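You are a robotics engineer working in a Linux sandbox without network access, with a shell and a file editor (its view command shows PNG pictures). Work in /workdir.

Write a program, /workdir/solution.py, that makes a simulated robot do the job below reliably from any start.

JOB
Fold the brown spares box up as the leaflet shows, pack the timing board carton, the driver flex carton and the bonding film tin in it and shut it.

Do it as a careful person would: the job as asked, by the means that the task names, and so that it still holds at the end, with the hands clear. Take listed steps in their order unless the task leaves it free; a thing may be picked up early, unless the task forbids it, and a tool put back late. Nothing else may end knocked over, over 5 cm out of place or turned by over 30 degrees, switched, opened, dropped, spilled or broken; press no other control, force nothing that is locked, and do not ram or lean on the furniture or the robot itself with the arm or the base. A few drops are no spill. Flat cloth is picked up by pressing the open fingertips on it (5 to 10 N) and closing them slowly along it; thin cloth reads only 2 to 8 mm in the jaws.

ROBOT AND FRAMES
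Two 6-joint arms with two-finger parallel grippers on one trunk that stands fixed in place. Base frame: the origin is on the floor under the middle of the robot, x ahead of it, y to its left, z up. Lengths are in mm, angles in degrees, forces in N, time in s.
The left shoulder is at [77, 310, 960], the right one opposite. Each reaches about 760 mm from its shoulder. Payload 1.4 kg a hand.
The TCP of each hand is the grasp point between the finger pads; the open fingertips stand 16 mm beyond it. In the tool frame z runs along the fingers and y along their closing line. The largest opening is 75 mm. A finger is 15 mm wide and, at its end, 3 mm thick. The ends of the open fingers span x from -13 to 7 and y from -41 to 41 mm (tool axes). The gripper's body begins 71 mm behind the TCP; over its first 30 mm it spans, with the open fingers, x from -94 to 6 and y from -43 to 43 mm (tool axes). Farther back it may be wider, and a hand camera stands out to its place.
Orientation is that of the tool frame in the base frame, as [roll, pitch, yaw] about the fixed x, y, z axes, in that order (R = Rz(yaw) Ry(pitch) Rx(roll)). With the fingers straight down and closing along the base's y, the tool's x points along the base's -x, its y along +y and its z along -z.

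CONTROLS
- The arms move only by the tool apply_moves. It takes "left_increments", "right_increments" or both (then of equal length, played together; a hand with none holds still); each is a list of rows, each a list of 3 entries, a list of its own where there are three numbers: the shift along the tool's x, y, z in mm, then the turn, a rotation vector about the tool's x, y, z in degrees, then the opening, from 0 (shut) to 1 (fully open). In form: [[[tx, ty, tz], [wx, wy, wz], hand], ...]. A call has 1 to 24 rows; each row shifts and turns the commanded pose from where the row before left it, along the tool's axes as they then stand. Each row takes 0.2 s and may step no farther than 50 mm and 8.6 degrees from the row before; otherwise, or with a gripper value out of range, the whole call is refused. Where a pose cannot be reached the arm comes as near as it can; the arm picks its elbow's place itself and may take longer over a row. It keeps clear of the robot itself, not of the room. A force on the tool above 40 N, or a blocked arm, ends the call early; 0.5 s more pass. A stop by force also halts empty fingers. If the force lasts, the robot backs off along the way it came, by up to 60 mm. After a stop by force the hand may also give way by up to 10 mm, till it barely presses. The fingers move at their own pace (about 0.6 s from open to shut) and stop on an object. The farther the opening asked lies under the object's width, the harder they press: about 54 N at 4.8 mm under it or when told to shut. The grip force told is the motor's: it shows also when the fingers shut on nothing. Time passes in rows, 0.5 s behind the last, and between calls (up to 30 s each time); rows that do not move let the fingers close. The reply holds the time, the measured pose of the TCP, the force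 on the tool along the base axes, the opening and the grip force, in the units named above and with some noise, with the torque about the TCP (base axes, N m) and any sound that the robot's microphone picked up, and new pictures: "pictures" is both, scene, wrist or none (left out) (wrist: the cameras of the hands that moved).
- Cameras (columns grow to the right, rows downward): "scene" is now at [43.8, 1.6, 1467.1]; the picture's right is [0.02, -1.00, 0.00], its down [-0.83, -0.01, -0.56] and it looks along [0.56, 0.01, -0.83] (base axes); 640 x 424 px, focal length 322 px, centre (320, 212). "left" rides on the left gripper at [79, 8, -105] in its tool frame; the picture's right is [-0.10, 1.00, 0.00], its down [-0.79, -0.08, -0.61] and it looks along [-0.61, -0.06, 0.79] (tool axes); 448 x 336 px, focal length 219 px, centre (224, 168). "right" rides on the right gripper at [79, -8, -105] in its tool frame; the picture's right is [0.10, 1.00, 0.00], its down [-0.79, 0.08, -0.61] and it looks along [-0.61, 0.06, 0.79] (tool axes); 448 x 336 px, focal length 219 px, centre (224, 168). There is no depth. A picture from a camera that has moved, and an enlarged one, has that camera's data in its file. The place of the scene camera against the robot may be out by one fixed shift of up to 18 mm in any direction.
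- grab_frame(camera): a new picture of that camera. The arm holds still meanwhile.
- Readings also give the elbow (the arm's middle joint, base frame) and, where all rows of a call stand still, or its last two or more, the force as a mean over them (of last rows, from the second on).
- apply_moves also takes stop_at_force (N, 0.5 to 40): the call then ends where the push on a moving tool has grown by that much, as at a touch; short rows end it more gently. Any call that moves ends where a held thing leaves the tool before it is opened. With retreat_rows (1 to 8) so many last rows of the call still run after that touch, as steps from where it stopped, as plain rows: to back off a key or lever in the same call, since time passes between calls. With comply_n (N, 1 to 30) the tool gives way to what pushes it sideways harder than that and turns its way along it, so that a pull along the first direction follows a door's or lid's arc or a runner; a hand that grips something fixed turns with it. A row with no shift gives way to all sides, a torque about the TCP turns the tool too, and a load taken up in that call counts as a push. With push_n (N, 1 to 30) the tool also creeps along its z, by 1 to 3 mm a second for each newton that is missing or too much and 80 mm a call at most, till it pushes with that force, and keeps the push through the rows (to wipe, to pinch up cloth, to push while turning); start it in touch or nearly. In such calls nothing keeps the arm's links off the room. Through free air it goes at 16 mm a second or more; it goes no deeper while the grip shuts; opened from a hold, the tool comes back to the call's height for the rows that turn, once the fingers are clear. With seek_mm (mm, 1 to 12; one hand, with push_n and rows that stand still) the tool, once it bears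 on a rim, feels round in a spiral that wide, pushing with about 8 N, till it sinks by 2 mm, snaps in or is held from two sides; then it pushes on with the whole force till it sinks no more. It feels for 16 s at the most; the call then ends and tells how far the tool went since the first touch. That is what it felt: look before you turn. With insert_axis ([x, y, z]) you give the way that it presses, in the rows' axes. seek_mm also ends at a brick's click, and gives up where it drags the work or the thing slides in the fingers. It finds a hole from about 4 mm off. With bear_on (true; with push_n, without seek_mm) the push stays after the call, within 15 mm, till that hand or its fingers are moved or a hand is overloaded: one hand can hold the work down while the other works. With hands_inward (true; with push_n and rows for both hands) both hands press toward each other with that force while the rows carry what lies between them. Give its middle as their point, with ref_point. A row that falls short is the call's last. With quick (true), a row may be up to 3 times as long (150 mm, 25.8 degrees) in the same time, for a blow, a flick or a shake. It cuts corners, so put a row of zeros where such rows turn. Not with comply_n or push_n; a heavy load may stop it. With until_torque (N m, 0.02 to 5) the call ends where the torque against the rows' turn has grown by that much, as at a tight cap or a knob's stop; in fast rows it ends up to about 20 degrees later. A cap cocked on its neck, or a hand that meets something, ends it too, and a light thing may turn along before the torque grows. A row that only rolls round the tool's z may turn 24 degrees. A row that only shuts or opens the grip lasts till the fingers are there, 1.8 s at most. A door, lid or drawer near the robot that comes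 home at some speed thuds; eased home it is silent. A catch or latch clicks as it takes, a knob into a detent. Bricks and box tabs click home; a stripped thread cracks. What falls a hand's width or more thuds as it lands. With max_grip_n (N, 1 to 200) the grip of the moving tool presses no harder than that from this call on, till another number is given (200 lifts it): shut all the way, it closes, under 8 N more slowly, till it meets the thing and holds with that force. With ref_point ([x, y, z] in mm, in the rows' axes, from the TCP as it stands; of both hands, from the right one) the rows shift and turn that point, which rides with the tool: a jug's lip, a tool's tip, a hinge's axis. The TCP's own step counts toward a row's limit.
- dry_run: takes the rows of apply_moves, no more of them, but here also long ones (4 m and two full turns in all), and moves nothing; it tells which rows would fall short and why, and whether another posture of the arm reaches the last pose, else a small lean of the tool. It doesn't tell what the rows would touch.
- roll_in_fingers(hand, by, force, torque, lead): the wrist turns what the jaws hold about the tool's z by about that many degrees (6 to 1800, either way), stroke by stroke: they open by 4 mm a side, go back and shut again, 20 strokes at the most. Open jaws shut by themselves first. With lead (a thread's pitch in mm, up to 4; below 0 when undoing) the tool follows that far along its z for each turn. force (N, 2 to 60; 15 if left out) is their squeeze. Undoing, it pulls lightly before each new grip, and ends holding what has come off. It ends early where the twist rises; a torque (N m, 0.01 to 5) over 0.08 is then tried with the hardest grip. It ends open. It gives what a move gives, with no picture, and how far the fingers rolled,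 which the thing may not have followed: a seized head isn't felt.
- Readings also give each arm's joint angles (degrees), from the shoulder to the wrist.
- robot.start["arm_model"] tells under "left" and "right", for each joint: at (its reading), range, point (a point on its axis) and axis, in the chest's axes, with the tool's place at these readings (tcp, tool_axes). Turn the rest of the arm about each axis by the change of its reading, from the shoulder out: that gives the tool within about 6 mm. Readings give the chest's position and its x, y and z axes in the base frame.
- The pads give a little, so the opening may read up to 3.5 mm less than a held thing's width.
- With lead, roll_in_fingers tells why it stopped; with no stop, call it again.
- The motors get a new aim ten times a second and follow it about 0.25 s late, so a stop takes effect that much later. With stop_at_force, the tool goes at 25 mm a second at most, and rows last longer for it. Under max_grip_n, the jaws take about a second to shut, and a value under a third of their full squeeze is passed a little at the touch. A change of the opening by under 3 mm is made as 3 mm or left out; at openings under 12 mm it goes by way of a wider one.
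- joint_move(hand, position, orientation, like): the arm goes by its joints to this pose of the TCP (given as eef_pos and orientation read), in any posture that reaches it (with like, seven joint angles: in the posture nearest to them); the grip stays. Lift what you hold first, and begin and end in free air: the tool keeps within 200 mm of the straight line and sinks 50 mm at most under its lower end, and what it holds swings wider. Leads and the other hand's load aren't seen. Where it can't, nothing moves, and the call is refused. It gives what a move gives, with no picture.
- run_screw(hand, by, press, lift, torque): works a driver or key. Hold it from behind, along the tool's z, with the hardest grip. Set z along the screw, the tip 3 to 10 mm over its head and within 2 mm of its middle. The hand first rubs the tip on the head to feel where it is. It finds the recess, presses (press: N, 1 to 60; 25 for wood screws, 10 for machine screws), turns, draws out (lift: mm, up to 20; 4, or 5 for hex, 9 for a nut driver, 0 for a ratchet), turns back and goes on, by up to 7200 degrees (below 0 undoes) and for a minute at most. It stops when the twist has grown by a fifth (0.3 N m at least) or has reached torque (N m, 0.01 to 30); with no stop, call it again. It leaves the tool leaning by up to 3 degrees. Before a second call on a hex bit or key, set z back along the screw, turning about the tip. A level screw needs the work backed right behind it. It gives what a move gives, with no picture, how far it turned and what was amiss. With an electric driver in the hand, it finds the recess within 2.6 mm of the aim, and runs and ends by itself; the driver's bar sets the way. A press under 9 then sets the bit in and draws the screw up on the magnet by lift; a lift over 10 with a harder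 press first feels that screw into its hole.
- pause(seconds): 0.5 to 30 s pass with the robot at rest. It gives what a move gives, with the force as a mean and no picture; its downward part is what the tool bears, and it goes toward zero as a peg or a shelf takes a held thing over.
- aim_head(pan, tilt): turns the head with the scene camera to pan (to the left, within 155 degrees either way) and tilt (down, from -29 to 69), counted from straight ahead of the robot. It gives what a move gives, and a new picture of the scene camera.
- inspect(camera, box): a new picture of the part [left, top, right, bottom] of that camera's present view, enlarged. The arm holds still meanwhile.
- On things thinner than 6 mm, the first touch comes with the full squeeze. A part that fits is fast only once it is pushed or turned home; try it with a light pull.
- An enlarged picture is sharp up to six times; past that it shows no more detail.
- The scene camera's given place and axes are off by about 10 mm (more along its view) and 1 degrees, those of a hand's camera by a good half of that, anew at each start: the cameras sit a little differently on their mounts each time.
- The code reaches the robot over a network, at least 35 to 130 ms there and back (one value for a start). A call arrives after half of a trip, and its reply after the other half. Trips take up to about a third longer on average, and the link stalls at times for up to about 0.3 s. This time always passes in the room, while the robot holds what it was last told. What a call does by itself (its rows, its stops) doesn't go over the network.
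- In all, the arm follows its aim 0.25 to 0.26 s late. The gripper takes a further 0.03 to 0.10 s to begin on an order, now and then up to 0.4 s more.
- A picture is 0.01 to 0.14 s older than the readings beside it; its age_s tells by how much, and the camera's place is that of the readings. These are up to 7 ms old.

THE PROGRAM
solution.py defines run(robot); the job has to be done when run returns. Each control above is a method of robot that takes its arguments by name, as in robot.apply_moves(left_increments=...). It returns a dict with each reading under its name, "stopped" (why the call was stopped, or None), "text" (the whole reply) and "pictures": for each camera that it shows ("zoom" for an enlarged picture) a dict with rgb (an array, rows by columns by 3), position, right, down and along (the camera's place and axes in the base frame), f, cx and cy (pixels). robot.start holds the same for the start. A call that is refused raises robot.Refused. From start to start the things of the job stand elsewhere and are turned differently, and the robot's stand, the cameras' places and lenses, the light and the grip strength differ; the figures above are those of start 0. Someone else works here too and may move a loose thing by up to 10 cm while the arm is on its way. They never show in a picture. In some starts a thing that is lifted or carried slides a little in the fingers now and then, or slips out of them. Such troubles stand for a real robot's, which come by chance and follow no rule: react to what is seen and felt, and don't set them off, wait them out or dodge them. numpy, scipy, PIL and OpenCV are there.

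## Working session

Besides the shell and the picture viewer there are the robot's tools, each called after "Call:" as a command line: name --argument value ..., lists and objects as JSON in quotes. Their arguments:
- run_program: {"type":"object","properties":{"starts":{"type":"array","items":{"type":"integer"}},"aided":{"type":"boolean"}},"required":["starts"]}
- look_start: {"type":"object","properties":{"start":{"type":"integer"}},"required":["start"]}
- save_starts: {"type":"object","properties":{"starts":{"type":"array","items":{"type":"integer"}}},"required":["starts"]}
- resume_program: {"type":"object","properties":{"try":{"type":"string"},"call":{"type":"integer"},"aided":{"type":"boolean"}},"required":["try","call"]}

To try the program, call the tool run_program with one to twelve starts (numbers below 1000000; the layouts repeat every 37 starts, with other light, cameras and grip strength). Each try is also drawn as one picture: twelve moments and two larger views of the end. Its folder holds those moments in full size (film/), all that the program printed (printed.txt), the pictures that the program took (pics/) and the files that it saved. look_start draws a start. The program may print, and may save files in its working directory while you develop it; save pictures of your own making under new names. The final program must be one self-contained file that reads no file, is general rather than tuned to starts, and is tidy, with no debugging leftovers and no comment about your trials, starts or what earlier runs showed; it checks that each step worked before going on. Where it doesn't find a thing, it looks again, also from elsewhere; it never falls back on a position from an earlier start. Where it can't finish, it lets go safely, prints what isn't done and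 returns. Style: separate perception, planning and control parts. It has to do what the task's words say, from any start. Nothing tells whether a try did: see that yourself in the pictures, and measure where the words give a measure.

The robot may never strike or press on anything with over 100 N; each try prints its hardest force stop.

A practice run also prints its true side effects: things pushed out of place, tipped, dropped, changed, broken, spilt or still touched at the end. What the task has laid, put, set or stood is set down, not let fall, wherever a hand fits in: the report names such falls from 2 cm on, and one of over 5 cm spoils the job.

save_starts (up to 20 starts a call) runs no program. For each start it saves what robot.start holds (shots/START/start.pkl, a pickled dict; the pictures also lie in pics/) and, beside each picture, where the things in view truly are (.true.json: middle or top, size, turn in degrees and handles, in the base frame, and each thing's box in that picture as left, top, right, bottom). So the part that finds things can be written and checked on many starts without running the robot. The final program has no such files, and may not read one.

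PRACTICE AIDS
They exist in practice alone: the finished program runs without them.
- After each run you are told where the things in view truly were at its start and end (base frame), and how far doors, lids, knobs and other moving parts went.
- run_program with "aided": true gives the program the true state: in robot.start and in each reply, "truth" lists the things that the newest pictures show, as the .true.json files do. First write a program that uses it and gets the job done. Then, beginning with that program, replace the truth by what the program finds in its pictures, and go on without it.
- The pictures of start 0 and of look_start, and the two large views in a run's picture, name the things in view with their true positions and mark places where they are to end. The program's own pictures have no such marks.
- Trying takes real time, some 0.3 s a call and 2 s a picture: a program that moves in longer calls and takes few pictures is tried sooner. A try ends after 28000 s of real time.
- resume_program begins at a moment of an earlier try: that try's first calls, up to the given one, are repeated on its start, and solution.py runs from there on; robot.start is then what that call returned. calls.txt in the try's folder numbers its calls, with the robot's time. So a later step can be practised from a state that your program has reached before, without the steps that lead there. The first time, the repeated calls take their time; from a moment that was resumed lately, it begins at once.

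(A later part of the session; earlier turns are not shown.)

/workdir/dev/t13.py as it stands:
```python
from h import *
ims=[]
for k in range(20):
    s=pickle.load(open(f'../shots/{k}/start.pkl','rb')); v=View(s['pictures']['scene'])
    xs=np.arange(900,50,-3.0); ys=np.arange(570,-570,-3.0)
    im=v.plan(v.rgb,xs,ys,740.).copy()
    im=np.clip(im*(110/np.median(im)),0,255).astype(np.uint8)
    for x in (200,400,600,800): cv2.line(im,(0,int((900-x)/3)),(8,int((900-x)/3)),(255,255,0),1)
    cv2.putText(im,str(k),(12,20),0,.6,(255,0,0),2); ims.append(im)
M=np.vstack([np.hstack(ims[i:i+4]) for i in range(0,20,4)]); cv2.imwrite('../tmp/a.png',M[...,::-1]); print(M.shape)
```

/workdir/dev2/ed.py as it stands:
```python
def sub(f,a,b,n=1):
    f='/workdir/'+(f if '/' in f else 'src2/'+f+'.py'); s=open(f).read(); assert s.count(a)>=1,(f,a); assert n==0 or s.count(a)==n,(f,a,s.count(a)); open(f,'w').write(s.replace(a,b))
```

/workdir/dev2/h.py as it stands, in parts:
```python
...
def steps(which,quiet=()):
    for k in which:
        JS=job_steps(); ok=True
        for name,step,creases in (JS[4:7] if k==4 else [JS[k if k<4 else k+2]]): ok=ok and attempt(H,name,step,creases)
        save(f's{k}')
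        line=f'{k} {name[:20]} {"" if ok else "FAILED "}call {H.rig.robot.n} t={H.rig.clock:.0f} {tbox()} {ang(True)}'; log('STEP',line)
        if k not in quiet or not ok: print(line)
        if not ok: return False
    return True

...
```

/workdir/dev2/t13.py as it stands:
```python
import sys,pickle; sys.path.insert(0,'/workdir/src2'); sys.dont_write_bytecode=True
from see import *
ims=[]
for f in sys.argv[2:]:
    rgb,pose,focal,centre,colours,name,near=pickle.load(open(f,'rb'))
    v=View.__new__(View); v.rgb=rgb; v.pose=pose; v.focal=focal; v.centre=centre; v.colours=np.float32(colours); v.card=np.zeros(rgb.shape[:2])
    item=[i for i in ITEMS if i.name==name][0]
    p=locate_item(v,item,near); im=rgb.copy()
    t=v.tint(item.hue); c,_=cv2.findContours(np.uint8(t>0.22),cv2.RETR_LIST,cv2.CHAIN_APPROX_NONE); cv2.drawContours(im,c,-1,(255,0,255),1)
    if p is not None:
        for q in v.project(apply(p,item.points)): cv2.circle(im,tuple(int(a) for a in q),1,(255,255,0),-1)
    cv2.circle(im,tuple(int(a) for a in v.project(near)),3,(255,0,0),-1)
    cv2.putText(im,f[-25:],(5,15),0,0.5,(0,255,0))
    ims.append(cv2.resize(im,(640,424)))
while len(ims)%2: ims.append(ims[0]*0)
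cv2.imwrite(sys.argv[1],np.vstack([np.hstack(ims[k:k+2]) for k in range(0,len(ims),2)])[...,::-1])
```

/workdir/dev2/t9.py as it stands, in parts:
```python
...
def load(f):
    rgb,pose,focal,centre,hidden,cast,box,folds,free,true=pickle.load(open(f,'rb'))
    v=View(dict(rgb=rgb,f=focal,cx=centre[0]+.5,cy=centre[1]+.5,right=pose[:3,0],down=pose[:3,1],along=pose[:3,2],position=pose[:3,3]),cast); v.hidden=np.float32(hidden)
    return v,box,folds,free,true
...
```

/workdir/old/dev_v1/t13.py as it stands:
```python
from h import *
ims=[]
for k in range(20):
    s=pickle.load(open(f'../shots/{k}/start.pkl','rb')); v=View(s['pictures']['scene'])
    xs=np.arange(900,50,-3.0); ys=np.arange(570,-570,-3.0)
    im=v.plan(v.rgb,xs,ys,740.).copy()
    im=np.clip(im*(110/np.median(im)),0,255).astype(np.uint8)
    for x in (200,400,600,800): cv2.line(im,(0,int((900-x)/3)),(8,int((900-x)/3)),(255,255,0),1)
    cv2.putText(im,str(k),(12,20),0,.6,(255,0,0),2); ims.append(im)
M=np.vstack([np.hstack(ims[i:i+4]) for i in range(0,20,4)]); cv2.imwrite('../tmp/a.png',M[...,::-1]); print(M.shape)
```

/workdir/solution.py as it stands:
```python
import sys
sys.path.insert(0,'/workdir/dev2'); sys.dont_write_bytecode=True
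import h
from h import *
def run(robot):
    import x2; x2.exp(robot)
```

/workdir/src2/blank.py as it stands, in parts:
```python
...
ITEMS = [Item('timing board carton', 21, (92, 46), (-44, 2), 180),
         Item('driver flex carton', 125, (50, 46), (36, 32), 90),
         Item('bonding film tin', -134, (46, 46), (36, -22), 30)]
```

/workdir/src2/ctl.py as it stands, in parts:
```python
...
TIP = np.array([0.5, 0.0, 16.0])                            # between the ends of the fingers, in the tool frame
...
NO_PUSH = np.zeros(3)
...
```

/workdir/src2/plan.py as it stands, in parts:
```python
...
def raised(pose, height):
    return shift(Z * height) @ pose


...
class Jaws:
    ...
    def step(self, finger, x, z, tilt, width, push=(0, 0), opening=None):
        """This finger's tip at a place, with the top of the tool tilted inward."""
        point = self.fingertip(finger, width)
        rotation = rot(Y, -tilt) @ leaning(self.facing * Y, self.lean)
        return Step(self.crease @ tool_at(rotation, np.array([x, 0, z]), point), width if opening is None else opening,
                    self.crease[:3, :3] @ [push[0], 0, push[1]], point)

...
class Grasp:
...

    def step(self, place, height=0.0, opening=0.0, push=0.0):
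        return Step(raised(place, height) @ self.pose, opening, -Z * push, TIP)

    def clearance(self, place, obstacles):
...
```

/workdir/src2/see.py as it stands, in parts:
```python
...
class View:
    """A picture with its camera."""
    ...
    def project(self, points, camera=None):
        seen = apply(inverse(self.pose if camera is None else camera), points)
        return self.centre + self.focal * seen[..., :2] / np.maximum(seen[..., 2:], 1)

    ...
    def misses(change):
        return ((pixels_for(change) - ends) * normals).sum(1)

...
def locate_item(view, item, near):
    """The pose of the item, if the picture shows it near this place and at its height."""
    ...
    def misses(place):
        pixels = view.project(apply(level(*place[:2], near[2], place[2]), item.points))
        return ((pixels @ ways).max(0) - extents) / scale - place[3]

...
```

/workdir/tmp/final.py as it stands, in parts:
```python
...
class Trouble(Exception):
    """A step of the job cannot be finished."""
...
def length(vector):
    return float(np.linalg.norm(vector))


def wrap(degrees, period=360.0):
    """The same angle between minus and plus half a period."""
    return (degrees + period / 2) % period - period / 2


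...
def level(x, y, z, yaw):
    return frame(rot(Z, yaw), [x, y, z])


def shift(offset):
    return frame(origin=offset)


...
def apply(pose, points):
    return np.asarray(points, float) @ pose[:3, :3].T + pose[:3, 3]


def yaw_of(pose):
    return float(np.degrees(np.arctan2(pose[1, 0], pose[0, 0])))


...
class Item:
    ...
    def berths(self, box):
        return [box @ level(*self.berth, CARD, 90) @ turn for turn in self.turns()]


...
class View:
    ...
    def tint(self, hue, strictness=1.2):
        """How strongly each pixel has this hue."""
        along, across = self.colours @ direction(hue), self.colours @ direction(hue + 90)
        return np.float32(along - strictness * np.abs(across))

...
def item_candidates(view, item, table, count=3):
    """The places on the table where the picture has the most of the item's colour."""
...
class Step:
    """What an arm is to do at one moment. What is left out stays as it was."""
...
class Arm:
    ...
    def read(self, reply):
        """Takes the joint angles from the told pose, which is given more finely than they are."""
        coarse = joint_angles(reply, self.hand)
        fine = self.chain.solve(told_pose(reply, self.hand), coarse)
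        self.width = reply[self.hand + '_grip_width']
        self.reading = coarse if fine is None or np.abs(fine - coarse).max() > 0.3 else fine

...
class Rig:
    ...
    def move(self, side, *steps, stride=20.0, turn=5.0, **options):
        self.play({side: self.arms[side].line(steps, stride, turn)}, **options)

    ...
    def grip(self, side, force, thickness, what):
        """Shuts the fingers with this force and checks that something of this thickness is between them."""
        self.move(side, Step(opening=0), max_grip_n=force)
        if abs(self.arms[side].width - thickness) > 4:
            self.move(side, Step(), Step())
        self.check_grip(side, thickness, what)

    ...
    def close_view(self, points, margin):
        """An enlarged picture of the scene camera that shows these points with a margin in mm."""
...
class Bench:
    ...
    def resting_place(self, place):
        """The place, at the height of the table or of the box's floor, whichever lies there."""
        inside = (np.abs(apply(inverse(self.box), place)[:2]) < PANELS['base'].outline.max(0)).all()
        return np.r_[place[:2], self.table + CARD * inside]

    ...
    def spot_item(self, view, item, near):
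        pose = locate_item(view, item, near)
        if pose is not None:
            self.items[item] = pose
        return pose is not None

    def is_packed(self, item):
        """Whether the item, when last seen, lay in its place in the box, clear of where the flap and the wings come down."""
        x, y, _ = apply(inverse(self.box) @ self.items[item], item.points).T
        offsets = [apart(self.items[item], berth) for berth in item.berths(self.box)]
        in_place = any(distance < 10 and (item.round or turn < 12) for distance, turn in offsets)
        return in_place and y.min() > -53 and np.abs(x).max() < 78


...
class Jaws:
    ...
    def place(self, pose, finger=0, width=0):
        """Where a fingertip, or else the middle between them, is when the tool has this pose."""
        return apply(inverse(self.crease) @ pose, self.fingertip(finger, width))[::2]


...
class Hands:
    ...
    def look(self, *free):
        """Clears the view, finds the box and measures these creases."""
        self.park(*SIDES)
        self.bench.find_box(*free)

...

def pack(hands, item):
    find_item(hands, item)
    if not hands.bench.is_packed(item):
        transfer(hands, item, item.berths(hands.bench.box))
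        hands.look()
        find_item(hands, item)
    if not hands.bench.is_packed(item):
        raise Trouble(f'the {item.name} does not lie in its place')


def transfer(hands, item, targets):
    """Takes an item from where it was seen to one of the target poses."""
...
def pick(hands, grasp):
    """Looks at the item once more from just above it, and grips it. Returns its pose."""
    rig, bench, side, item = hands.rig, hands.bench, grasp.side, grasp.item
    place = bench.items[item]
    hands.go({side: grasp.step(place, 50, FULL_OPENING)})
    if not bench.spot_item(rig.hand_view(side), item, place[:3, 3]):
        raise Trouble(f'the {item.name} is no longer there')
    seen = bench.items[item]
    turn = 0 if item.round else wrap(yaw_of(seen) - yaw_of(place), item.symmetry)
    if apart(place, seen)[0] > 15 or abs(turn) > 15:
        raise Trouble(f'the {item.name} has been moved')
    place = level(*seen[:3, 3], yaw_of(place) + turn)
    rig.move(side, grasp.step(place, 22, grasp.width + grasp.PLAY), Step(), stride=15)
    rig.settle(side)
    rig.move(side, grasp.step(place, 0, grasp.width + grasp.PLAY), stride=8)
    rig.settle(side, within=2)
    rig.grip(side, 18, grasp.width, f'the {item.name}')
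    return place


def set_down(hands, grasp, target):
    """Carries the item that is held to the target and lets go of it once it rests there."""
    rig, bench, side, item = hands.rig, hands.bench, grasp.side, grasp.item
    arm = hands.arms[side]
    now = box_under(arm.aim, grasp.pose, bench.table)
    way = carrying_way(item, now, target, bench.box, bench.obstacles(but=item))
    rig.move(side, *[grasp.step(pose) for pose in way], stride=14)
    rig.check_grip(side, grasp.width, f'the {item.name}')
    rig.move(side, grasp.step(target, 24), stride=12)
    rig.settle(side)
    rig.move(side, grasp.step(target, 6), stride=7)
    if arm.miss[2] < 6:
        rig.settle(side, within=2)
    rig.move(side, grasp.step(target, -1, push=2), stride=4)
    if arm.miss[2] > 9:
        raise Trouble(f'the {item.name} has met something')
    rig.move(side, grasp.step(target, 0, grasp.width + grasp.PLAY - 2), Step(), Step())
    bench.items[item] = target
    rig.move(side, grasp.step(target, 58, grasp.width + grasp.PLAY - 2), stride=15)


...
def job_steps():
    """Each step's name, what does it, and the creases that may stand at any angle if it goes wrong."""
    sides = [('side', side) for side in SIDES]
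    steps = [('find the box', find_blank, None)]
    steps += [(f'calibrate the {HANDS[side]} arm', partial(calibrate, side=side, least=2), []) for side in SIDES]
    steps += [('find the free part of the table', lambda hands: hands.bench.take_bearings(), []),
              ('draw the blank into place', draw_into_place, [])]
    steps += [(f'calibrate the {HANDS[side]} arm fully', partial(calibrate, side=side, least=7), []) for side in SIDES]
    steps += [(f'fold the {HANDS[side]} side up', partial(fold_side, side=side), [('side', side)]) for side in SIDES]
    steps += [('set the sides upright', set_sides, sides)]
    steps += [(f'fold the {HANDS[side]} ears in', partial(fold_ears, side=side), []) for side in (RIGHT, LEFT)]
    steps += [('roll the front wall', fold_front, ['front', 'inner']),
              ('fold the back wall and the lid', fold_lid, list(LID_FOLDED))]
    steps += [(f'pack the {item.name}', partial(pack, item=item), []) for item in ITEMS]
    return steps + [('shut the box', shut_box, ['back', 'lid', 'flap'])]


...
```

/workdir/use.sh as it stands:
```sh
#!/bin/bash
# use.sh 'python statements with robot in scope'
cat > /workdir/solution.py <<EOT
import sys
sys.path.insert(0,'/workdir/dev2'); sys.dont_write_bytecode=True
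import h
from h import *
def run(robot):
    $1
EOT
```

```bash
cd /workdir/dev2; python3 - <<'E'
from ed import sub
sub('ctl','''        """Corrects the commands till the hands, in free air, are at their goals."""
        for _ in range(4):
            astray = [side for side in sides if length(self.arms[side].miss) > within]
''','''        """Corrects the commands till the hands, in free air, are at their goals; a little less strictly each time."""
        for allowance in np.linspace(0, 1.6, 8):
            astray = [side for side in sides if length(self.arms[side].miss) > within + allowance]
''')
sub('see','''    def misses(place):
        pixels = view.project(apply(level(*place[:2], near[2], place[2]), item.points))
        return ((pixels @ ways).max(0) - extents) / scale - place[3]
''','''    def misses(place):
        """The top is sure to show its colour. The sides may lie in shadow or be hidden, so they count for less."""
        reaches = view.project(apply(level(*place[:2], near[2], place[2]), item.points)) @ ways
        whole, top = ((part.max(0) - extents) / scale - place[3] for part in (reaches, reaches[len(reaches) // 2:]))
        return np.minimum(whole, 0.1 * whole) + np.maximum(top, 0)
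''')
E
cat > t16.py <<'E'
import sys,pickle,glob,re,importlib.util; sys.dont_write_bytecode=True
sys.path.insert(0,'/workdir/src2')
from see import *
import collections
S=collections.defaultdict(list); F=collections.Counter()
spec=importlib.util.spec_from_file_location('old','/workdir/old/src2_082/see.py'); old=importlib.util.module_from_spec(spec); spec.loader.exec_module(old)
for d in sorted(glob.glob('/workdir/runs/082_start*')+glob.glob('/workdir/runs/079_start*')):
    off=None; L=open(d+'/log.txt').read().split('\n')
    for l in L:
        m=re.match(r'  LOOK \d+ \S+ share \S+ \[(.*?)\]',l)
        if m: off=np.array(m[1].split(),float)
        m=re.match(r'  ITEM (\d+) (\S+) (.*?) (True|False)(?: \[(.*?)\] (\S+) z (\S+))?',l)
        if not m: continue
        if m[2].startswith('<gen') and m[4]=='False': continue
        rgb,pose,focal,centre,colours,name,near=pickle.load(open(f'{d}/item_{int(m[1]):03d}.pkl','rb'))
        v=View.__new__(View); v.rgb=rgb; v.pose=pose; v.focal=focal; v.centre=centre; v.colours=np.float32(colours); v.card=np.zeros(rgb.shape[:2])
        item=[i for i in ITEMS if i.name==name][0]
        p=locate_item(v,item,near)
        F[m[4],p is not None]+=1
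        if m[4]=='False' or p is None:
            if (p is not None)!=(m[4]=='True'): print(d,l,p is not None)
            continue
        o=old.locate_item(v,item,near)
        if o is None: continue
        e=np.array(m[5].split(),float)-off
        S[name[:6],'hand' if rgb.shape[1]==448 else 'scene',m[2][:4],float(m[7])>750].append(np.r_[e,e+(p-o)[:2,3],float(m[6]),wrap(float(m[6])+yaw_of(p)-yaw_of(o),item.symmetry)])
np.set_printoptions(precision=1,suppress=True,linewidth=200)
print(F)
for k,v in sorted(S.items()):
    v=np.array(v); print(k,len(v),'mean',v.mean(0),'sd',v.std(0),'max',np.abs(v).max(0))
E
python3 t16.py
```

```text
/workdir/runs/079_start1   ITEM 359 pick:545 driver flex carton False True
Counter({('True', True): 351, ('False', False): 25, ('False', True): 1})
('bondin', 'hand', '<gen', True) 6 mean [-0.2 -3.3 -1.8  0.9 -2.1  5.4] sd [1.  1.  1.  1.1 9.6 5.5] max [ 1.5  4.8  3.   2.3 14.3 14. ]
('bondin', 'hand', 'pick', False) 25 mean [-0.6 -0.7 -1.8 -0.8  0.3  1. ] sd [4.6 5.1 4.3 4.8 8.5 7.9] max [14.8 23.7 14.7 21.9 14.4 14.9]
('bondin', 'hand', 'pick', True) 4 mean [ 3.4  3.7  1.7  1.9  7.2 -2.3] sd [1.  0.6 1.5 1.  6.5 7.1] max [ 5.1  4.6  3.6  3.2 13.8 11.1]
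('bondin', 'scene', 'find', False) 44 mean [-2.9  0.2 -6.   1.8 -0.1 -0.4] sd [10.4  6.3 10.4  6.4  8.8  8.4] max [41.6 24.1 44.8 23.2 14.8 13.9]
('bondin', 'scene', 'find', True) 18 mean [ 3.1 -0.6 -0.3 -0.1 -3.2 -2. ] sd [0.8 0.5 0.9 0.5 6.2 6.8] max [ 4.3  1.5  2.2  0.9 12.6 14.1]
('driver', 'hand', '<gen', True) 1 mean [1.4 3.6 0.8 0.5 0.  0.1] sd [0. 0. 0. 0. 0. 0.] max [1.4 3.6 0.8 0.5 0.  0.1]
('driver', 'hand', 'pick', False) 26 mean [0.8 0.6 0.4 0.2 0.1 0.2] sd [3.2 1.1 3.3 1.5 0.6 0.8] max [12.4  3.6 12.2  4.1  1.6  2.2]
('driver', 'scene', 'find', False) 71 mean [-1.5  0.4 -1.9  0.7  0.1  0. ] sd [8.5 5.  8.5 5.  0.6 0.6] max [40.3 24.4 40.6 24.1  1.4  1.7]
('driver', 'scene', 'find', True) 15 mean [ 0.1 -0.2 -0.5 -0.2  0.  -0. ] sd [0.5 0.6 0.6 0.6 0.7 0.7] max [0.9 1.2 1.5 1.2 1.3 1.3]
('timing', 'hand', 'pick', False) 28 mean [-1.4  1.1 -1.4  1.3 -0.4 -0.5] sd [11.8  4.2 11.8  4.4  0.6  0.6] max [30.3 15.  30.1 15.8  1.5  1.7]
('timing', 'scene', 'find', False) 97 mean [-0.  -0.2 -0.6 -0.6 -0.1 -0.1] sd [7.5 4.4 7.4 4.4 0.5 0.6] max [31.2 25.5 31.4 25.7  1.3  1.7]
('timing', 'scene', 'find', True) 16 mean [ 0.   0.1 -0.6 -0.   0.3  0.1] sd [0.8 0.6 0.9 0.6 0.7 0.8] max [1.7 1.5 2.6 1.5 1.6 1.6]
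```

```bash
cd /workdir/dev2; sed -i "s/v=np.array(v); print.*/v=np.array(v)[:,:4]; m=np.median(v,0); print(k,len(v),'med',m,'mad',1.48*np.median(np.abs(v-m),0))/" t16.py; python3 t16.py; cd ..; grep -h "ITEM.*tin True" runs/082_start1[013]/log.txt | head -20;  python3 dev2/t13.py tmp/m.png runs/082_start13/item_{458,460,504,627}.pkl
```

```text
/workdir/runs/079_start1   ITEM 359 pick:545 driver flex carton False True
Counter({('True', True): 351, ('False', False): 25, ('False', True): 1})
('bondin', 'hand', '<gen', True) 6 med [-0.3 -3.4 -1.8  0.8] mad [1.6 1.6 1.5 1.7]
('bondin', 'hand', 'pick', False) 25 med [ 1.2  0.1 -0.6 -0. ] mad [2.2 1.6 3.  2.3]
('bondin', 'hand', 'pick', True) 4 med [3.1 3.6 1.7 1.8] mad [0.7 0.7 1.8 1.2]
('bondin', 'scene', 'find', False) 44 med [-0.6  0.6 -3.4  2. ] mad [5.5 2.1 5.5 1.9]
('bondin', 'scene', 'find', True) 18 med [ 3.3 -0.6  0.  -0.1] mad [1.  0.7 1.  0.6]
('driver', 'hand', '<gen', True) 1 med [1.4 3.6 0.8 0.5] mad [0. 0. 0. 0.]
('driver', 'hand', 'pick', False) 26 med [0.8 0.6 0.4 0.1] mad [2.5 0.7 2.8 1.4]
('driver', 'scene', 'find', False) 71 med [ 0.6  0.6 -0.   0.9] mad [3.3 1.8 3.5 2. ]
('driver', 'scene', 'find', True) 15 med [ 0.1 -0.3 -0.4 -0.2] mad [0.6 0.7 0.6 0.8]
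('timing', 'hand', 'pick', False) 28 med [-0.1  0.4  0.1  0.4] mad [7.9 2.9 8.  3. ]
('timing', 'scene', 'find', False) 97 med [ 0.1 -0.1 -0.1 -0.4] mad [3.3 1.  3.4 1.2]
('timing', 'scene', 'find', True) 16 med [ 0.2 -0.1 -0.4 -0.1] mad [0.5 0.6 0.9 0.5]
  ITEM 62 find_item:481 bonding film tin True [ 9.9 -1.7] -6.9 z 749.0 0
  ITEM 85 pick:546 bonding film tin True [ 9.3 -4.1] -6.8 z 749.0 0
  ITEM 109 find_item:481 bonding film tin True [ 9.3 -1.6] -7.4 z 749.0 0
  ITEM 437 find_item:481 bonding film tin True [ 9.3 -1.6] -7.4 z 749.0 0
  ITEM 439 pick:546 bonding film tin True [ 8.9 -2.5] -5.1 z 749.0 0
  ITEM 457 find_item:481 bonding film tin True [15.1 -1.7] -10.6 z 752.0 0
  ITEM 65 find_item:481 bonding film tin True [-12.9   0.3] -8.8 z 749.0 0
  ITEM 90 find_item:481 bonding film tin True [-12.8   0.5] -13.5 z 749.0 0
  ITEM 423 find_item:481 bonding film tin True [-12.9   0.5] 6.5 z 749.0 0
  ITEM 425 pick:546 bonding film tin True [-11.    1.3] -0.6 z 749.0 0
  ITEM 446 find_item:481 bonding film tin True [-9.8 -1.7] -6.7 z 752.0 0
  ITEM 65 find_item:481 bonding film tin True [10.1  2.8] -2.3 z 749.0 0
  ITEM 458 find_item:481 bonding film tin True [10.1  2.8] -2.3 z 749.0 0
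  ITEM 460 pick:546 bonding film tin True [11.8  3.8] -1.3 z 749.0 0
  ITEM 491 <genexpr>:487 bonding film tin True [ 9.1 -2.6] -3.0 z 752.0 0
  ITEM 501 <genexpr>:487 bonding film tin True [ 9.1 -1. ] -13.3 z 752.0 0
  ITEM 504 pick:546 bonding film tin True [12.8  5.1] -2.9 z 752.0 0
  ITEM 538 <genexpr>:487 bonding film tin True [10.5 -2. ] -14.3 z 752.0 0
  ITEM 548 <genexpr>:487 bonding film tin True [10.2 -1.4] 10.5 z 752.0 0
  ITEM 551 pick:546 bonding film tin True [14.4  5.6] 6.3 z 752.0 0
```

View /workdir/tmp/m.png

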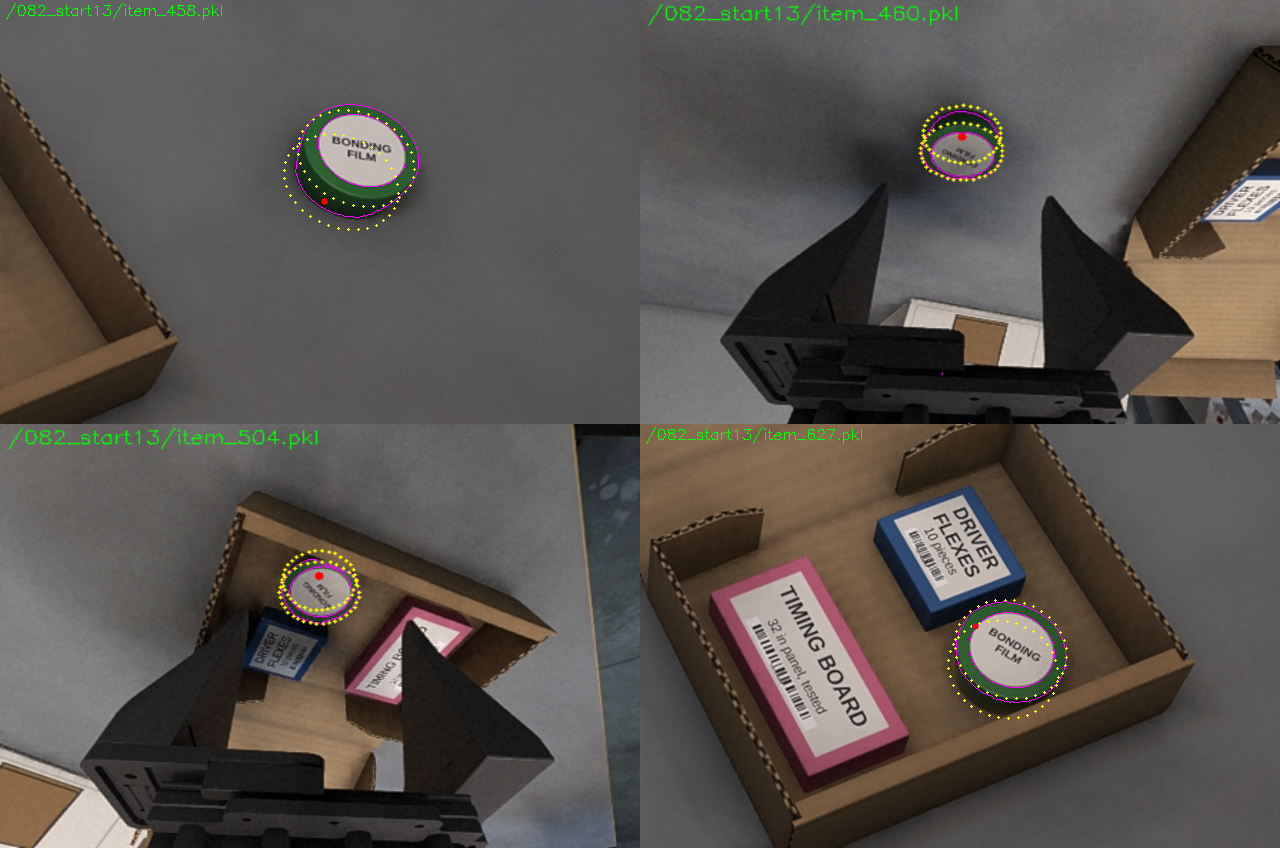

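```bash
cd /workdir/dev2; python3 - <<'E'
from ed import sub
sub('see','''        return np.minimum(whole, 0.1 * whole) + np.maximum(top, 0)
''','''        return np.r_[np.minimum(whole, 0.2 * whole) + np.maximum(top, 0), 3 * place[3]]
''')
sub('see','''    misfit = np.sqrt(np.mean((fit.fun + fit.x[3]) ** 2))
    return level(*fit.x[:2], near[2], fit.x[2]) if misfit < 8 else None''','''    return level(*fit.x[:2], near[2], fit.x[2]) if np.sqrt(np.mean(fit.fun ** 2)) < 6 else None''')
E
python3 t16.py; cd ..; python3 dev2/t13.py tmp/m.png runs/082_start13/item_{458,460}.pkl runs/079_start1/item_359.pkl runs/082_start13/item_627.pkl
```

```text
/workdir/runs/079_start1   ITEM 359 pick:545 driver flex carton False True
Counter({('True', True): 351, ('False', False): 25, ('False', True): 1})
('bondin', 'hand', '<gen', True) 6 med [-0.3 -3.4 -1.7  0.5] mad [1.6 1.6 1.5 1.6]
('bondin', 'hand', 'pick', False) 25 med [ 1.2  0.1 -0.4  0.1] mad [2.2 1.6 3.  2. ]
('bondin', 'hand', 'pick', True) 4 med [3.1 3.6 1.8 1.9] mad [0.7 0.7 1.7 1. ]
('bondin', 'scene', 'find', False) 44 med [-0.6  0.6 -3.1  1.8] mad [5.5 2.1 5.4 1.9]
('bondin', 'scene', 'find', True) 18 med [ 3.3 -0.6  0.3 -0.2] mad [1.  0.7 1.  0.6]
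('driver', 'hand', '<gen', True) 1 med [1.4 3.6 0.9 0.7] mad [0. 0. 0. 0.]
('driver', 'hand', 'pick', False) 26 med [0.8 0.6 0.5 0.1] mad [2.5 0.7 2.8 1.4]
('driver', 'scene', 'find', False) 71 med [ 0.6  0.6 -0.1  1.1] mad [3.3 1.8 3.5 2. ]
('driver', 'scene', 'find', True) 15 med [ 0.1 -0.3 -0.7 -0.2] mad [0.6 0.7 0.5 0.8]
('timing', 'hand', 'pick', False) 28 med [-0.1  0.4  0.   0.4] mad [7.9 2.9 8.  3. ]
('timing', 'scene', 'find', False) 97 med [ 0.1 -0.1 -0.2 -0.5] mad [3.3 1.  3.6 1.2]
('timing', 'scene', 'find', True) 16 med [ 0.2 -0.1 -0.7 -0.1] mad [0.5 0.6 0.7 0.5]
```

View /workdir/tmp/m.png

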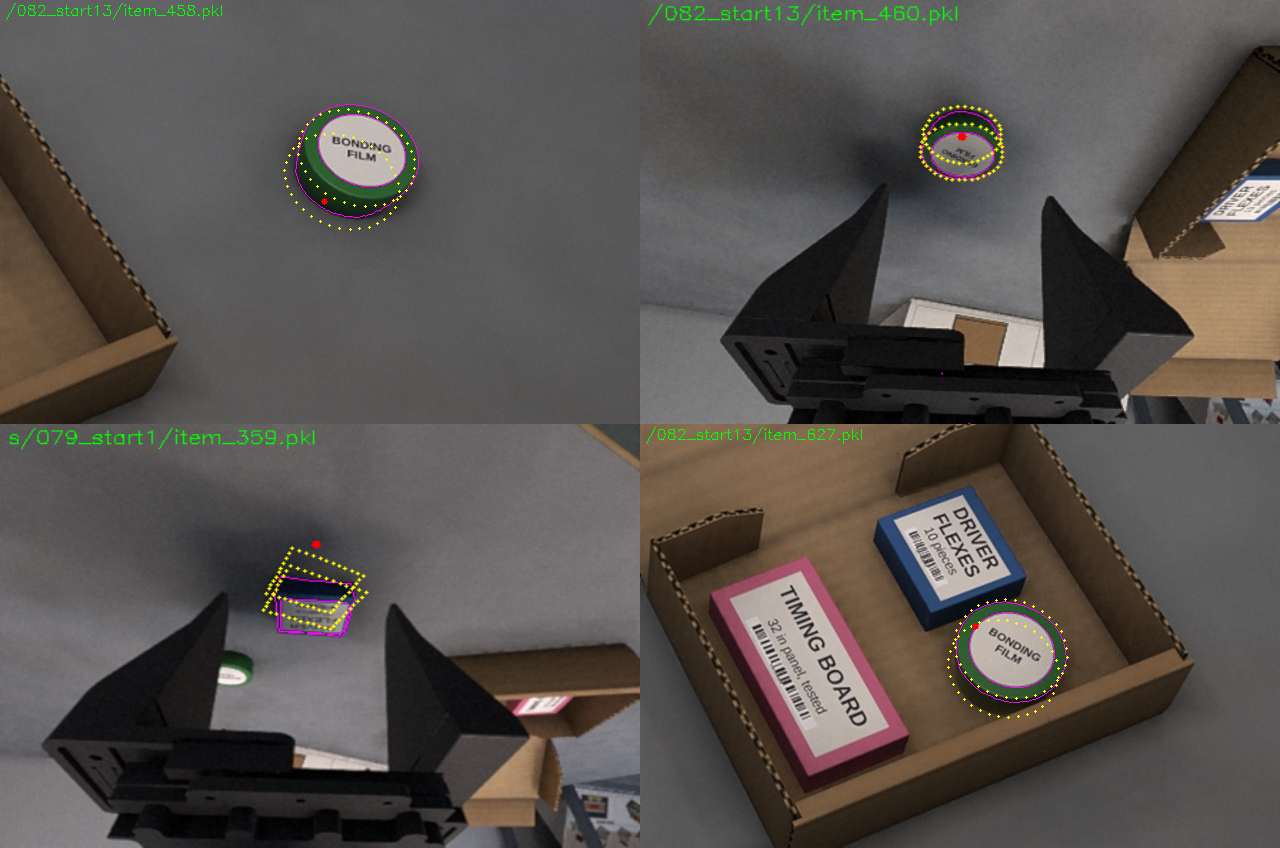

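```bash
cd /workdir/dev2; python3 - <<'E'
from ed import sub
sub('see','''    labels, count = ndimage.label(ndimage.binary_opening((view.tint(item.hue) > 0.22) & (around > 0)))
    if count == 0:
        return None
    sizes = np.bincount(labels.ravel())[1:]
''','''    labels, count = ndimage.label(ndimage.binary_opening(view.tint(item.hue) > 0.22))
    sizes = np.bincount(labels[around > 0], minlength=count + 1)[1:]
    if not sizes.any():
        return None
''')
sub('see','''def item_candidates(view, item, table, count=3):
    """The places on the table where the picture has the most of the item's colour."""
    xs, ys = np.arange(170.0, 720, 4), np.arange(-560.0, 560, 4)
''','''def item_candidates(view, item, table, edge, count=4):
    """The places beyond the table's near edge where the picture has the most of the item's colour."""
    xs, ys = np.arange(edge + 10, 720, 4), np.arange(-560.0, 560, 4)
''')
sub('bench','''        """Finds the item with the scene camera, among the places that have its colour."""
        for place in item_candidates(self.rig.head, item, self.table):
            near = self.resting_place(place)
            if self.spot_item(self.rig.close_view(near[None], 85), item, near):
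                return True
        return False
''','''        """Finds the item with the scene camera."""
        places = self.likely_places(self.rig.head, item)
        return any(self.spot_item(self.rig.close_view(near[None], 85), item, near) for near in places)
''')
sub('bench','''    def find_item(self, item):''','''    def likely_places(self, view, item):
        """Where the item was last, and the places that have its colour in this view."""
        last = [self.items[item][:3, 3]] if item in self.items else []
        return [self.resting_place(place) for place in last + item_candidates(view, item, self.table, self.room.edge)]

    def find_item(self, item):''')
sub('job','''            if any(bench.spot_item(view, item, bench.resting_place(place)) for place in item_candidates(view, item, bench.table)):
''','''            if any(bench.spot_item(view, item, near) for near in bench.likely_places(view, item)):
''')
sub('job','item_candidates(hands.rig.head, item, bench.table)[0]','item_candidates(hands.rig.head, item, bench.table, bench.room.edge)[0]')
E
python3 t16.py; cd ..; python3 dev2/t13.py tmp/m.png runs/082_start13/item_{458,460}.pkl runs/079_start1/item_359.pkl runs/082_start13/item_627.pkl
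```

```text
/workdir/runs/079_start1   ITEM 359 pick:545 driver flex carton False True
/workdir/runs/079_start9   ITEM 416 pick:545 bonding film tin False True
/workdir/runs/082_start11   ITEM 84 pick:546 bonding film tin False True
Counter({('True', True): 351, ('False', False): 23, ('False', True): 3})
('bondin', 'hand', '<gen', True) 6 med [-0.3 -3.4 -1.7  0.5] mad [1.6 1.6 1.5 1.6]
('bondin', 'hand', 'pick', False) 25 med [ 1.2  0.1 -0.4  0.1] mad [2.2 1.6 3.  2. ]
('bondin', 'hand', 'pick', True) 4 med [3.1 3.6 1.8 1.9] mad [0.7 0.7 1.7 1. ]
('bondin', 'scene', 'find', False) 44 med [-0.6  0.6 -0.8  0.7] mad [5.5 2.1 5.7 2.2]
('bondin', 'scene', 'find', True) 18 med [ 3.3 -0.6  0.4 -0.2] mad [1.  0.7 1.  0.5]
('driver', 'hand', '<gen', True) 1 med [1.4 3.6 0.9 0.7] mad [0. 0. 0. 0.]
('driver', 'hand', 'pick', False) 26 med [0.8 0.6 0.5 0.1] mad [2.5 0.7 2.8 1.4]
('driver', 'scene', 'find', False) 71 med [0.6 0.6 0.2 1.1] mad [3.3 1.8 3.3 2. ]
('driver', 'scene', 'find', True) 15 med [ 0.1 -0.3 -0.7 -0.2] mad [0.6 0.7 0.5 0.8]
('timing', 'hand', 'pick', False) 28 med [-0.1  0.4  0.   0.4] mad [7.9 2.9 8.  3. ]
('timing', 'scene', 'find', False) 97 med [ 0.1 -0.1 -0.2 -0.4] mad [3.3 1.  3.1 1.1]
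('timing', 'scene', 'find', True) 16 med [ 0.2 -0.1 -0.7 -0.1] mad [0.5 0.6 0.7 0.5]
```

View /workdir/tmp/m.png

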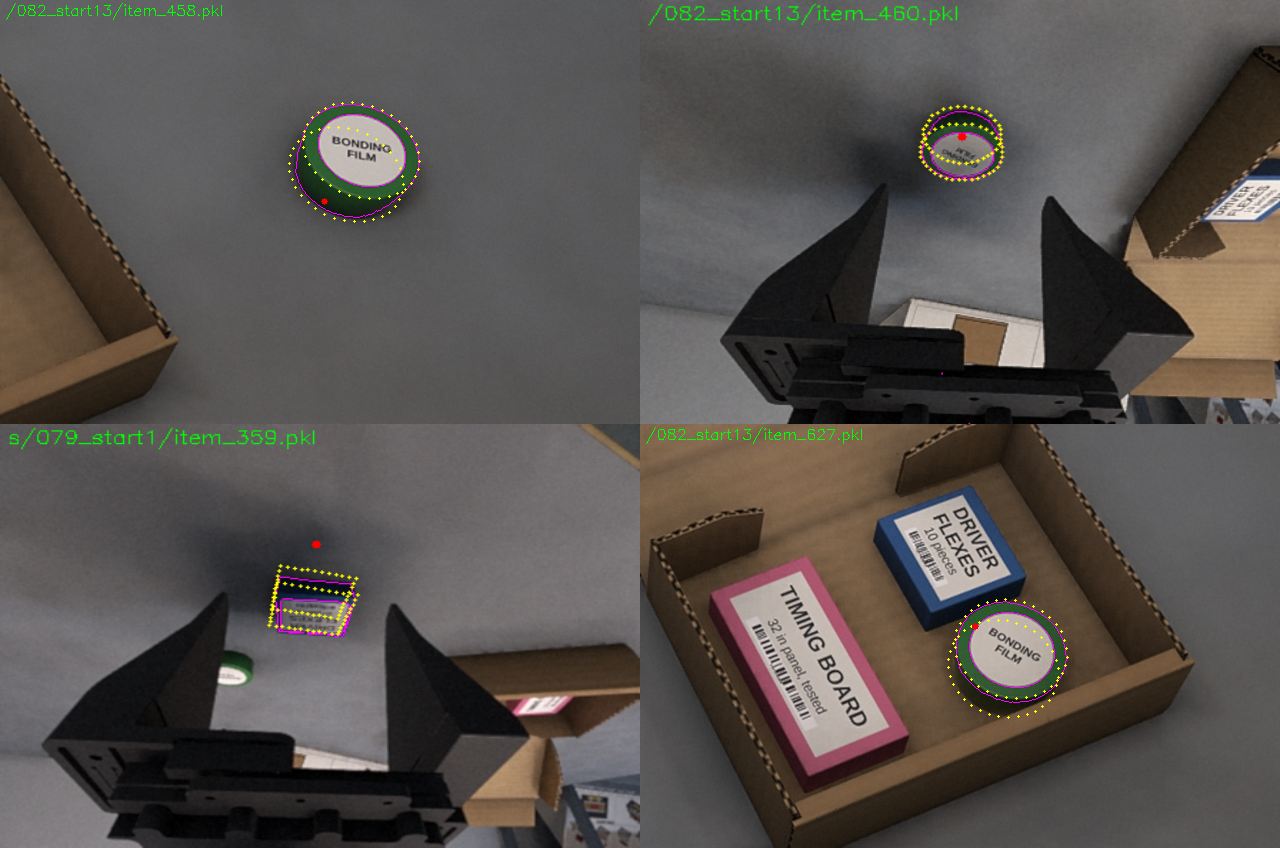

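```bash
cd /workdir/dev2; python3 - <<'E'
from ed import sub
sub('job','''    rig.grip(side, 18, grasp.width, f'the {item.name}')
    return place
''','''    rig.grip(side, 18, grasp.width, f'the {item.name}')
    grasp.allow_for(place[:3, :3].T @ hands.arms[side].miss)
    return place
''')
sub('plan','''    def step(self, place, height=0.0, opening=0.0, push=0.0):
        return Step(raised(place, height) @ self.pose, opening, -Z * push, TIP)
''','''    def step(self, place, height=0.0, opening=0.0):
        return Step(raised(place, height) @ self.pose, opening, NO_PUSH, TIP)

    def allow_for(self, miss):
        """Takes in by how much the hand has missed its pose on the item. Along their closing line the jaws centre it."""
        closing = self.pose[:3, 1]
        self.pose = shift(miss - closing * (miss @ closing)) @ self.pose
''')
sub('job','grasp.step(target, -1, push=2), stride=4','grasp.step(target, -2), stride=4')
sub('job','''    rig.move(side, grasp.step(target, 0, grasp.width + grasp.PLAY - 2), Step(), Step())
''','''    rig.move(side, Step(opening=grasp.width + grasp.PLAY - 2), Step(), Step())
''')
sub('job','''def pack(hands, item):
    find_item(hands, item)
    if not hands.bench.is_packed(item):
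        transfer(hands, item, item.berths(hands.bench.box))
        hands.look()
        find_item(hands, item)
    if not hands.bench.is_packed(item):
        raise Trouble(f'the {item.name} does not lie in its place')
''','''def pack(hands, item, allowances=(0, 0, 2)):
    """Puts an item into the box, and sets it right there as long as it is out of place by more than the allowance."""
    find_item(hands, item)
    for allowance in allowances:
        if hands.bench.is_packed(item, allowance):
            return
        transfer(hands, item, item.berths(hands.bench.box))
        hands.look()
        find_item(hands, item)
    if not hands.bench.is_packed(item, 4):
        raise Trouble(f'the {item.name} does not lie in its place')


def check_contents(hands):
    for item in ITEMS:
        pack(hands, item, (4, 4))
''')
sub('job','''    return steps + [('shut the box', shut_box, ['back', 'lid', 'flap'])]''','''    return steps + [('check the contents', check_contents, []), ('shut the box', shut_box, ['back', 'lid', 'flap'])]''')
sub('bench','def is_packed(self, item):','def is_packed(self, item, allowance):')
sub('bench','''any(distance < 10 and (item.round or turn < 12) for distance, turn in offsets)
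        return in_place and y.min() > -53 and np.abs(x).max() < 78''','''any(distance < 10 + allowance and (item.round or turn < 12) for distance, turn in offsets)
        return in_place and max(-53 - y.min(), np.abs(x).max() - 78) < allowance''')
sub('dev2/h.py',"(JS[4:7] if k==4 else [JS[k if k<4 else k+2]])","(JS[4:7] if k==4 else JS[17:] if k==15 else [JS[k if k<4 else k+2]])")
E
cd ..; grep -n "push=" src2/plan.py | grep -i grasp; grep -n "grasp.step" src2/*.py | grep push; grep -B12 -A6 "drag" runs/082_start18/log.txt | grep -n "" | sed -n 1,60p | cut -c1-220; cat runs/082_start18/printed.txt
```

```text
1:107 set_down:570 t=159 (490,150,-57) |r [317 -294 30] miss[2 1 2] F[0 0 1] w49.0
2:108 set_down:570 t=160 (490,150,-57) |r [316 -294 28] miss[1 1 0] F[-1 -2 0] w49.0
3:109 set_down:570 t=161 (490,150,-57) |r [315 -296 28] miss[1 -0 -0] F[-1 -2 0] w49.0
4:110 set_down:571 t=162 (490,150,-57) |r [314 -296 8] miss[-1 -1 -2] F[-0 -1 0] w49.0
5:111 set_down:573 t=163 (490,150,-57) |r [314 -298 9] miss[-1 -2 -1] F[0 0 1] w49.0
6:112 set_down:573 t=164 (490,150,-57) |r [315 -297 9] miss[0 -1 -1] F[0 -0 1] w49.0
7:113 set_down:574 t=165 (490,150,-57) |r [316 -293 2] miss[1 2 -1] F[0 0 -4] w49.0
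8:114 set_down:577 t=166 (490,150,-57) |r [314 -298 3] miss[-1 -3 -1] F[1 0 -0] w62.0
9:115 set_down:579 t=168 (490,150,-57) |r [316 -296 61] miss[1 -1 -1] F[0 0 2] w62.0
10:116 make_way:514 t=170 (490,150,-57) |r [377 -503 205] miss[1 -3 1] F[-2 -1 -1] w62.0
11:  LOOK 118 make_way:514 share 1.00 [-6.9 -6.3] -0.9
12:  ITEM 119 find_item:481 driver flex carton True [-8.5 -5.9] -0.4 z 749.0 0
13:120 drag:154 t=177 (490,150,-57) |l [-110 91 27] miss[-0 -1 -1] F[-0 -0 -0] w0.0 |r [134 -108 79] miss[24 -10 51] F[0 -0 0] w0.0
14:121 drag:154 t=178 (490,150,-57) |l [-110 90 27] miss[-0 -2 -1] F[-1 -1 -1] w0.0 |r [106 -98 29] miss[-4 -0 1] F[-1 -0 -0] w0.0
15:123 drag:155 t=180 (490,150,-57) |l [-110 91 5] miss[-0 -1 5] F[2 0 -4] w0.0 |r [106 -100 3] miss[-4 -2 3] F[0 1 -3] w0.0
16:124 drag:163 t=184 (459,108,-72) |l [-66 65 3] miss[-46 27 -19] F[-0 -1 -0] w0.0 |r [84 -186 2] miss[18 54 -20] F[-1 0 0] w0.0
17:125 drag:163 t=185 (459,108,-72) 
18:126 drag:163 t=186 (459,108,-72) 
19:127 back_off:98 t=188 (459,108,-72) |l [-61 64 6] miss[-1 1 0] F[-0 1 0] w13.9
20:128 back_off:99 t=189 (459,108,-72) |l [-71 46 61] miss[1 -1 -1] F[-1 -3 0] w13.9
21:129 back_off:98 t=191 (459,106,-72) |r [81 -193 2] miss[-1 0 0] F[0 1 -0] w13.9
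22:130 back_off:99 t=192 (459,106,-72) |r [85 -214 58] miss[-0 0 -0] F[-0 -1 1] w13.9
23:131 attempt:707 t=197 (459,106,-72) |l [-369 -32 205] miss[0 -0 1] F[-0 -1 0] w13.9 |r [377 -504 205] miss[2 -4 1] F[0 -0 1] w13.9
24:  LOOK 133 attempt:707 share 1.00 [-6.7 -5. ] -0.2
25:  ITEM 134 find_item:481 timing board carton True [-4.9 -6.4] -0.0 z 749.0 0
26:  ITEM 135 find_item:481 driver flex carton True [-8.7 -5.8] -0.2 z 749.0 0
27:136 drag:154 t=204 (459,106,-72) |l [-110 90 26] miss[0 -2 -2] F[1 1 -1] w0.0 |r [108 -100 70] miss[-2 -2 43] F[-2 3 -0] w0.0
28:137 drag:154 t=205 (459,106,-72) |l [-110 90 26] miss[0 -2 -2] F[0 0 -0] w0.0 |r [108 -101 27] miss[-2 -3 -1] F[0 -1 -1] w0.0
29:139 drag:155 t=207 (459,106,-72) |l [-109 91 4] miss[1 -1 5] F[0 -0 -4] w0.0 |r [108 -100 3] miss[-2 -2 3] F[-0 1 -4] w0.0
30:140 drag:163 t=212 (425,60,-80) |l [-60 53 21] miss[-4 -2 -2] F[0 -2 1] w0.0 |r [126 -173 22] miss[2 -1 -1] F[1 -1 1] w0.0
31:141 draw_into_place:149 t=217 (425,60,-80) |l [-404 -101 205] miss[0 -0 1] F[-0 -1 0] w0.0 |r [471 -215 203] miss[2 -5 -1] F[0 1 -0] w0.0
32:  LOOK 143 draw_into_place:149 share 0.99 [-7.8 -5. ] -0.8
33:  ITEM 144 find_item:481 timing board carton True [-5.  -6.5] -0.0 z 749.0 0
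34:145 drag:154 t=223 (425,60,-80) |l [-108 89 28] miss[2 -3 0] F[-0 -0 -1] w0.0 |r [106 89 27] miss[-4 -3 -0] F[0 1 -1] w0.0
35:147 drag:155 t=226 (425,60,-80) |l [-107 90 5] miss[3 -2 5] F[0 -0 -3] w0.0 |r [106 89 3] miss[-4 -3 3] F[-0 2 -2] w0.0
36:148 drag:163 t=230 (383,9,-88) |l [-51 49 19] miss[-4 -4 -4] F[-0 0 1] w0.0 |r [169 13 19] miss[-1 -4 -4] F[1 -0 0] w0.0
37:149 draw_into_place:149 t=234 (383,9,-88) |l [-441 -111 206] miss[-1 -0 2] F[0 -1 -0] w0.0 |r [443 -112 206] miss[3 -2 2] F[-1 -1 0] w0.0
38:  LOOK 151 draw_into_place:149 share 0.98 [-7.4 -5. ] -1.0
39:152 calibrate:121 t=242 (383,9,-88) |r [42 -5 95] miss[-0 -4 -3] F[-1 2 -1] w75.0
40:  CAL right 1 0.01 [-1.1  0.2  0.2  0.5 -0.9  0.8] [ 2.  -1.2  1.5]
41:154 calibrate:121 t=244 (383,9,-88) |r [87 34 102] miss[1 -4 -2] F[-2 2 0] w75.0
42:156 calibrate:121 t=247 (383,9,-88) |r [20 -13 78] miss[-1 -4 -2] F[-2 1 -1] w75.0
  !! 124 drag:163 stopped in row 15 (right hand): the force on the tool passed its limit at 40 N (the readings are from after the stop); the commanded pose is now the measured one
While trying to draw the blank into place: a move was cut short (stopped in row 15 (right hand): the force on the tool passed its limit at 40 N (the readings are from after the stop); the commanded pose is now the measured one).
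  !! 343 roll_front:356 stopped in row 5 (right hand): the held thing left the tool; the commanded pose is now the measured one
  !! 344 roll_front:356 stopped (right hand): the held thing left the tool; the commanded pose is now the measured one
15 shut the box call 536 t=990 (427,-58,0) Lfe=90 inner=92 Rfe=90 top=89 front=89 Ls=89 Rs=89 Lbe=89 back=87 Rbe=89 Lw=90 lid=94 Rw=90 flap=84
```

```bash
cd /workdir; ./use.sh 'whole(robot)'
```

```text
(no output)
```

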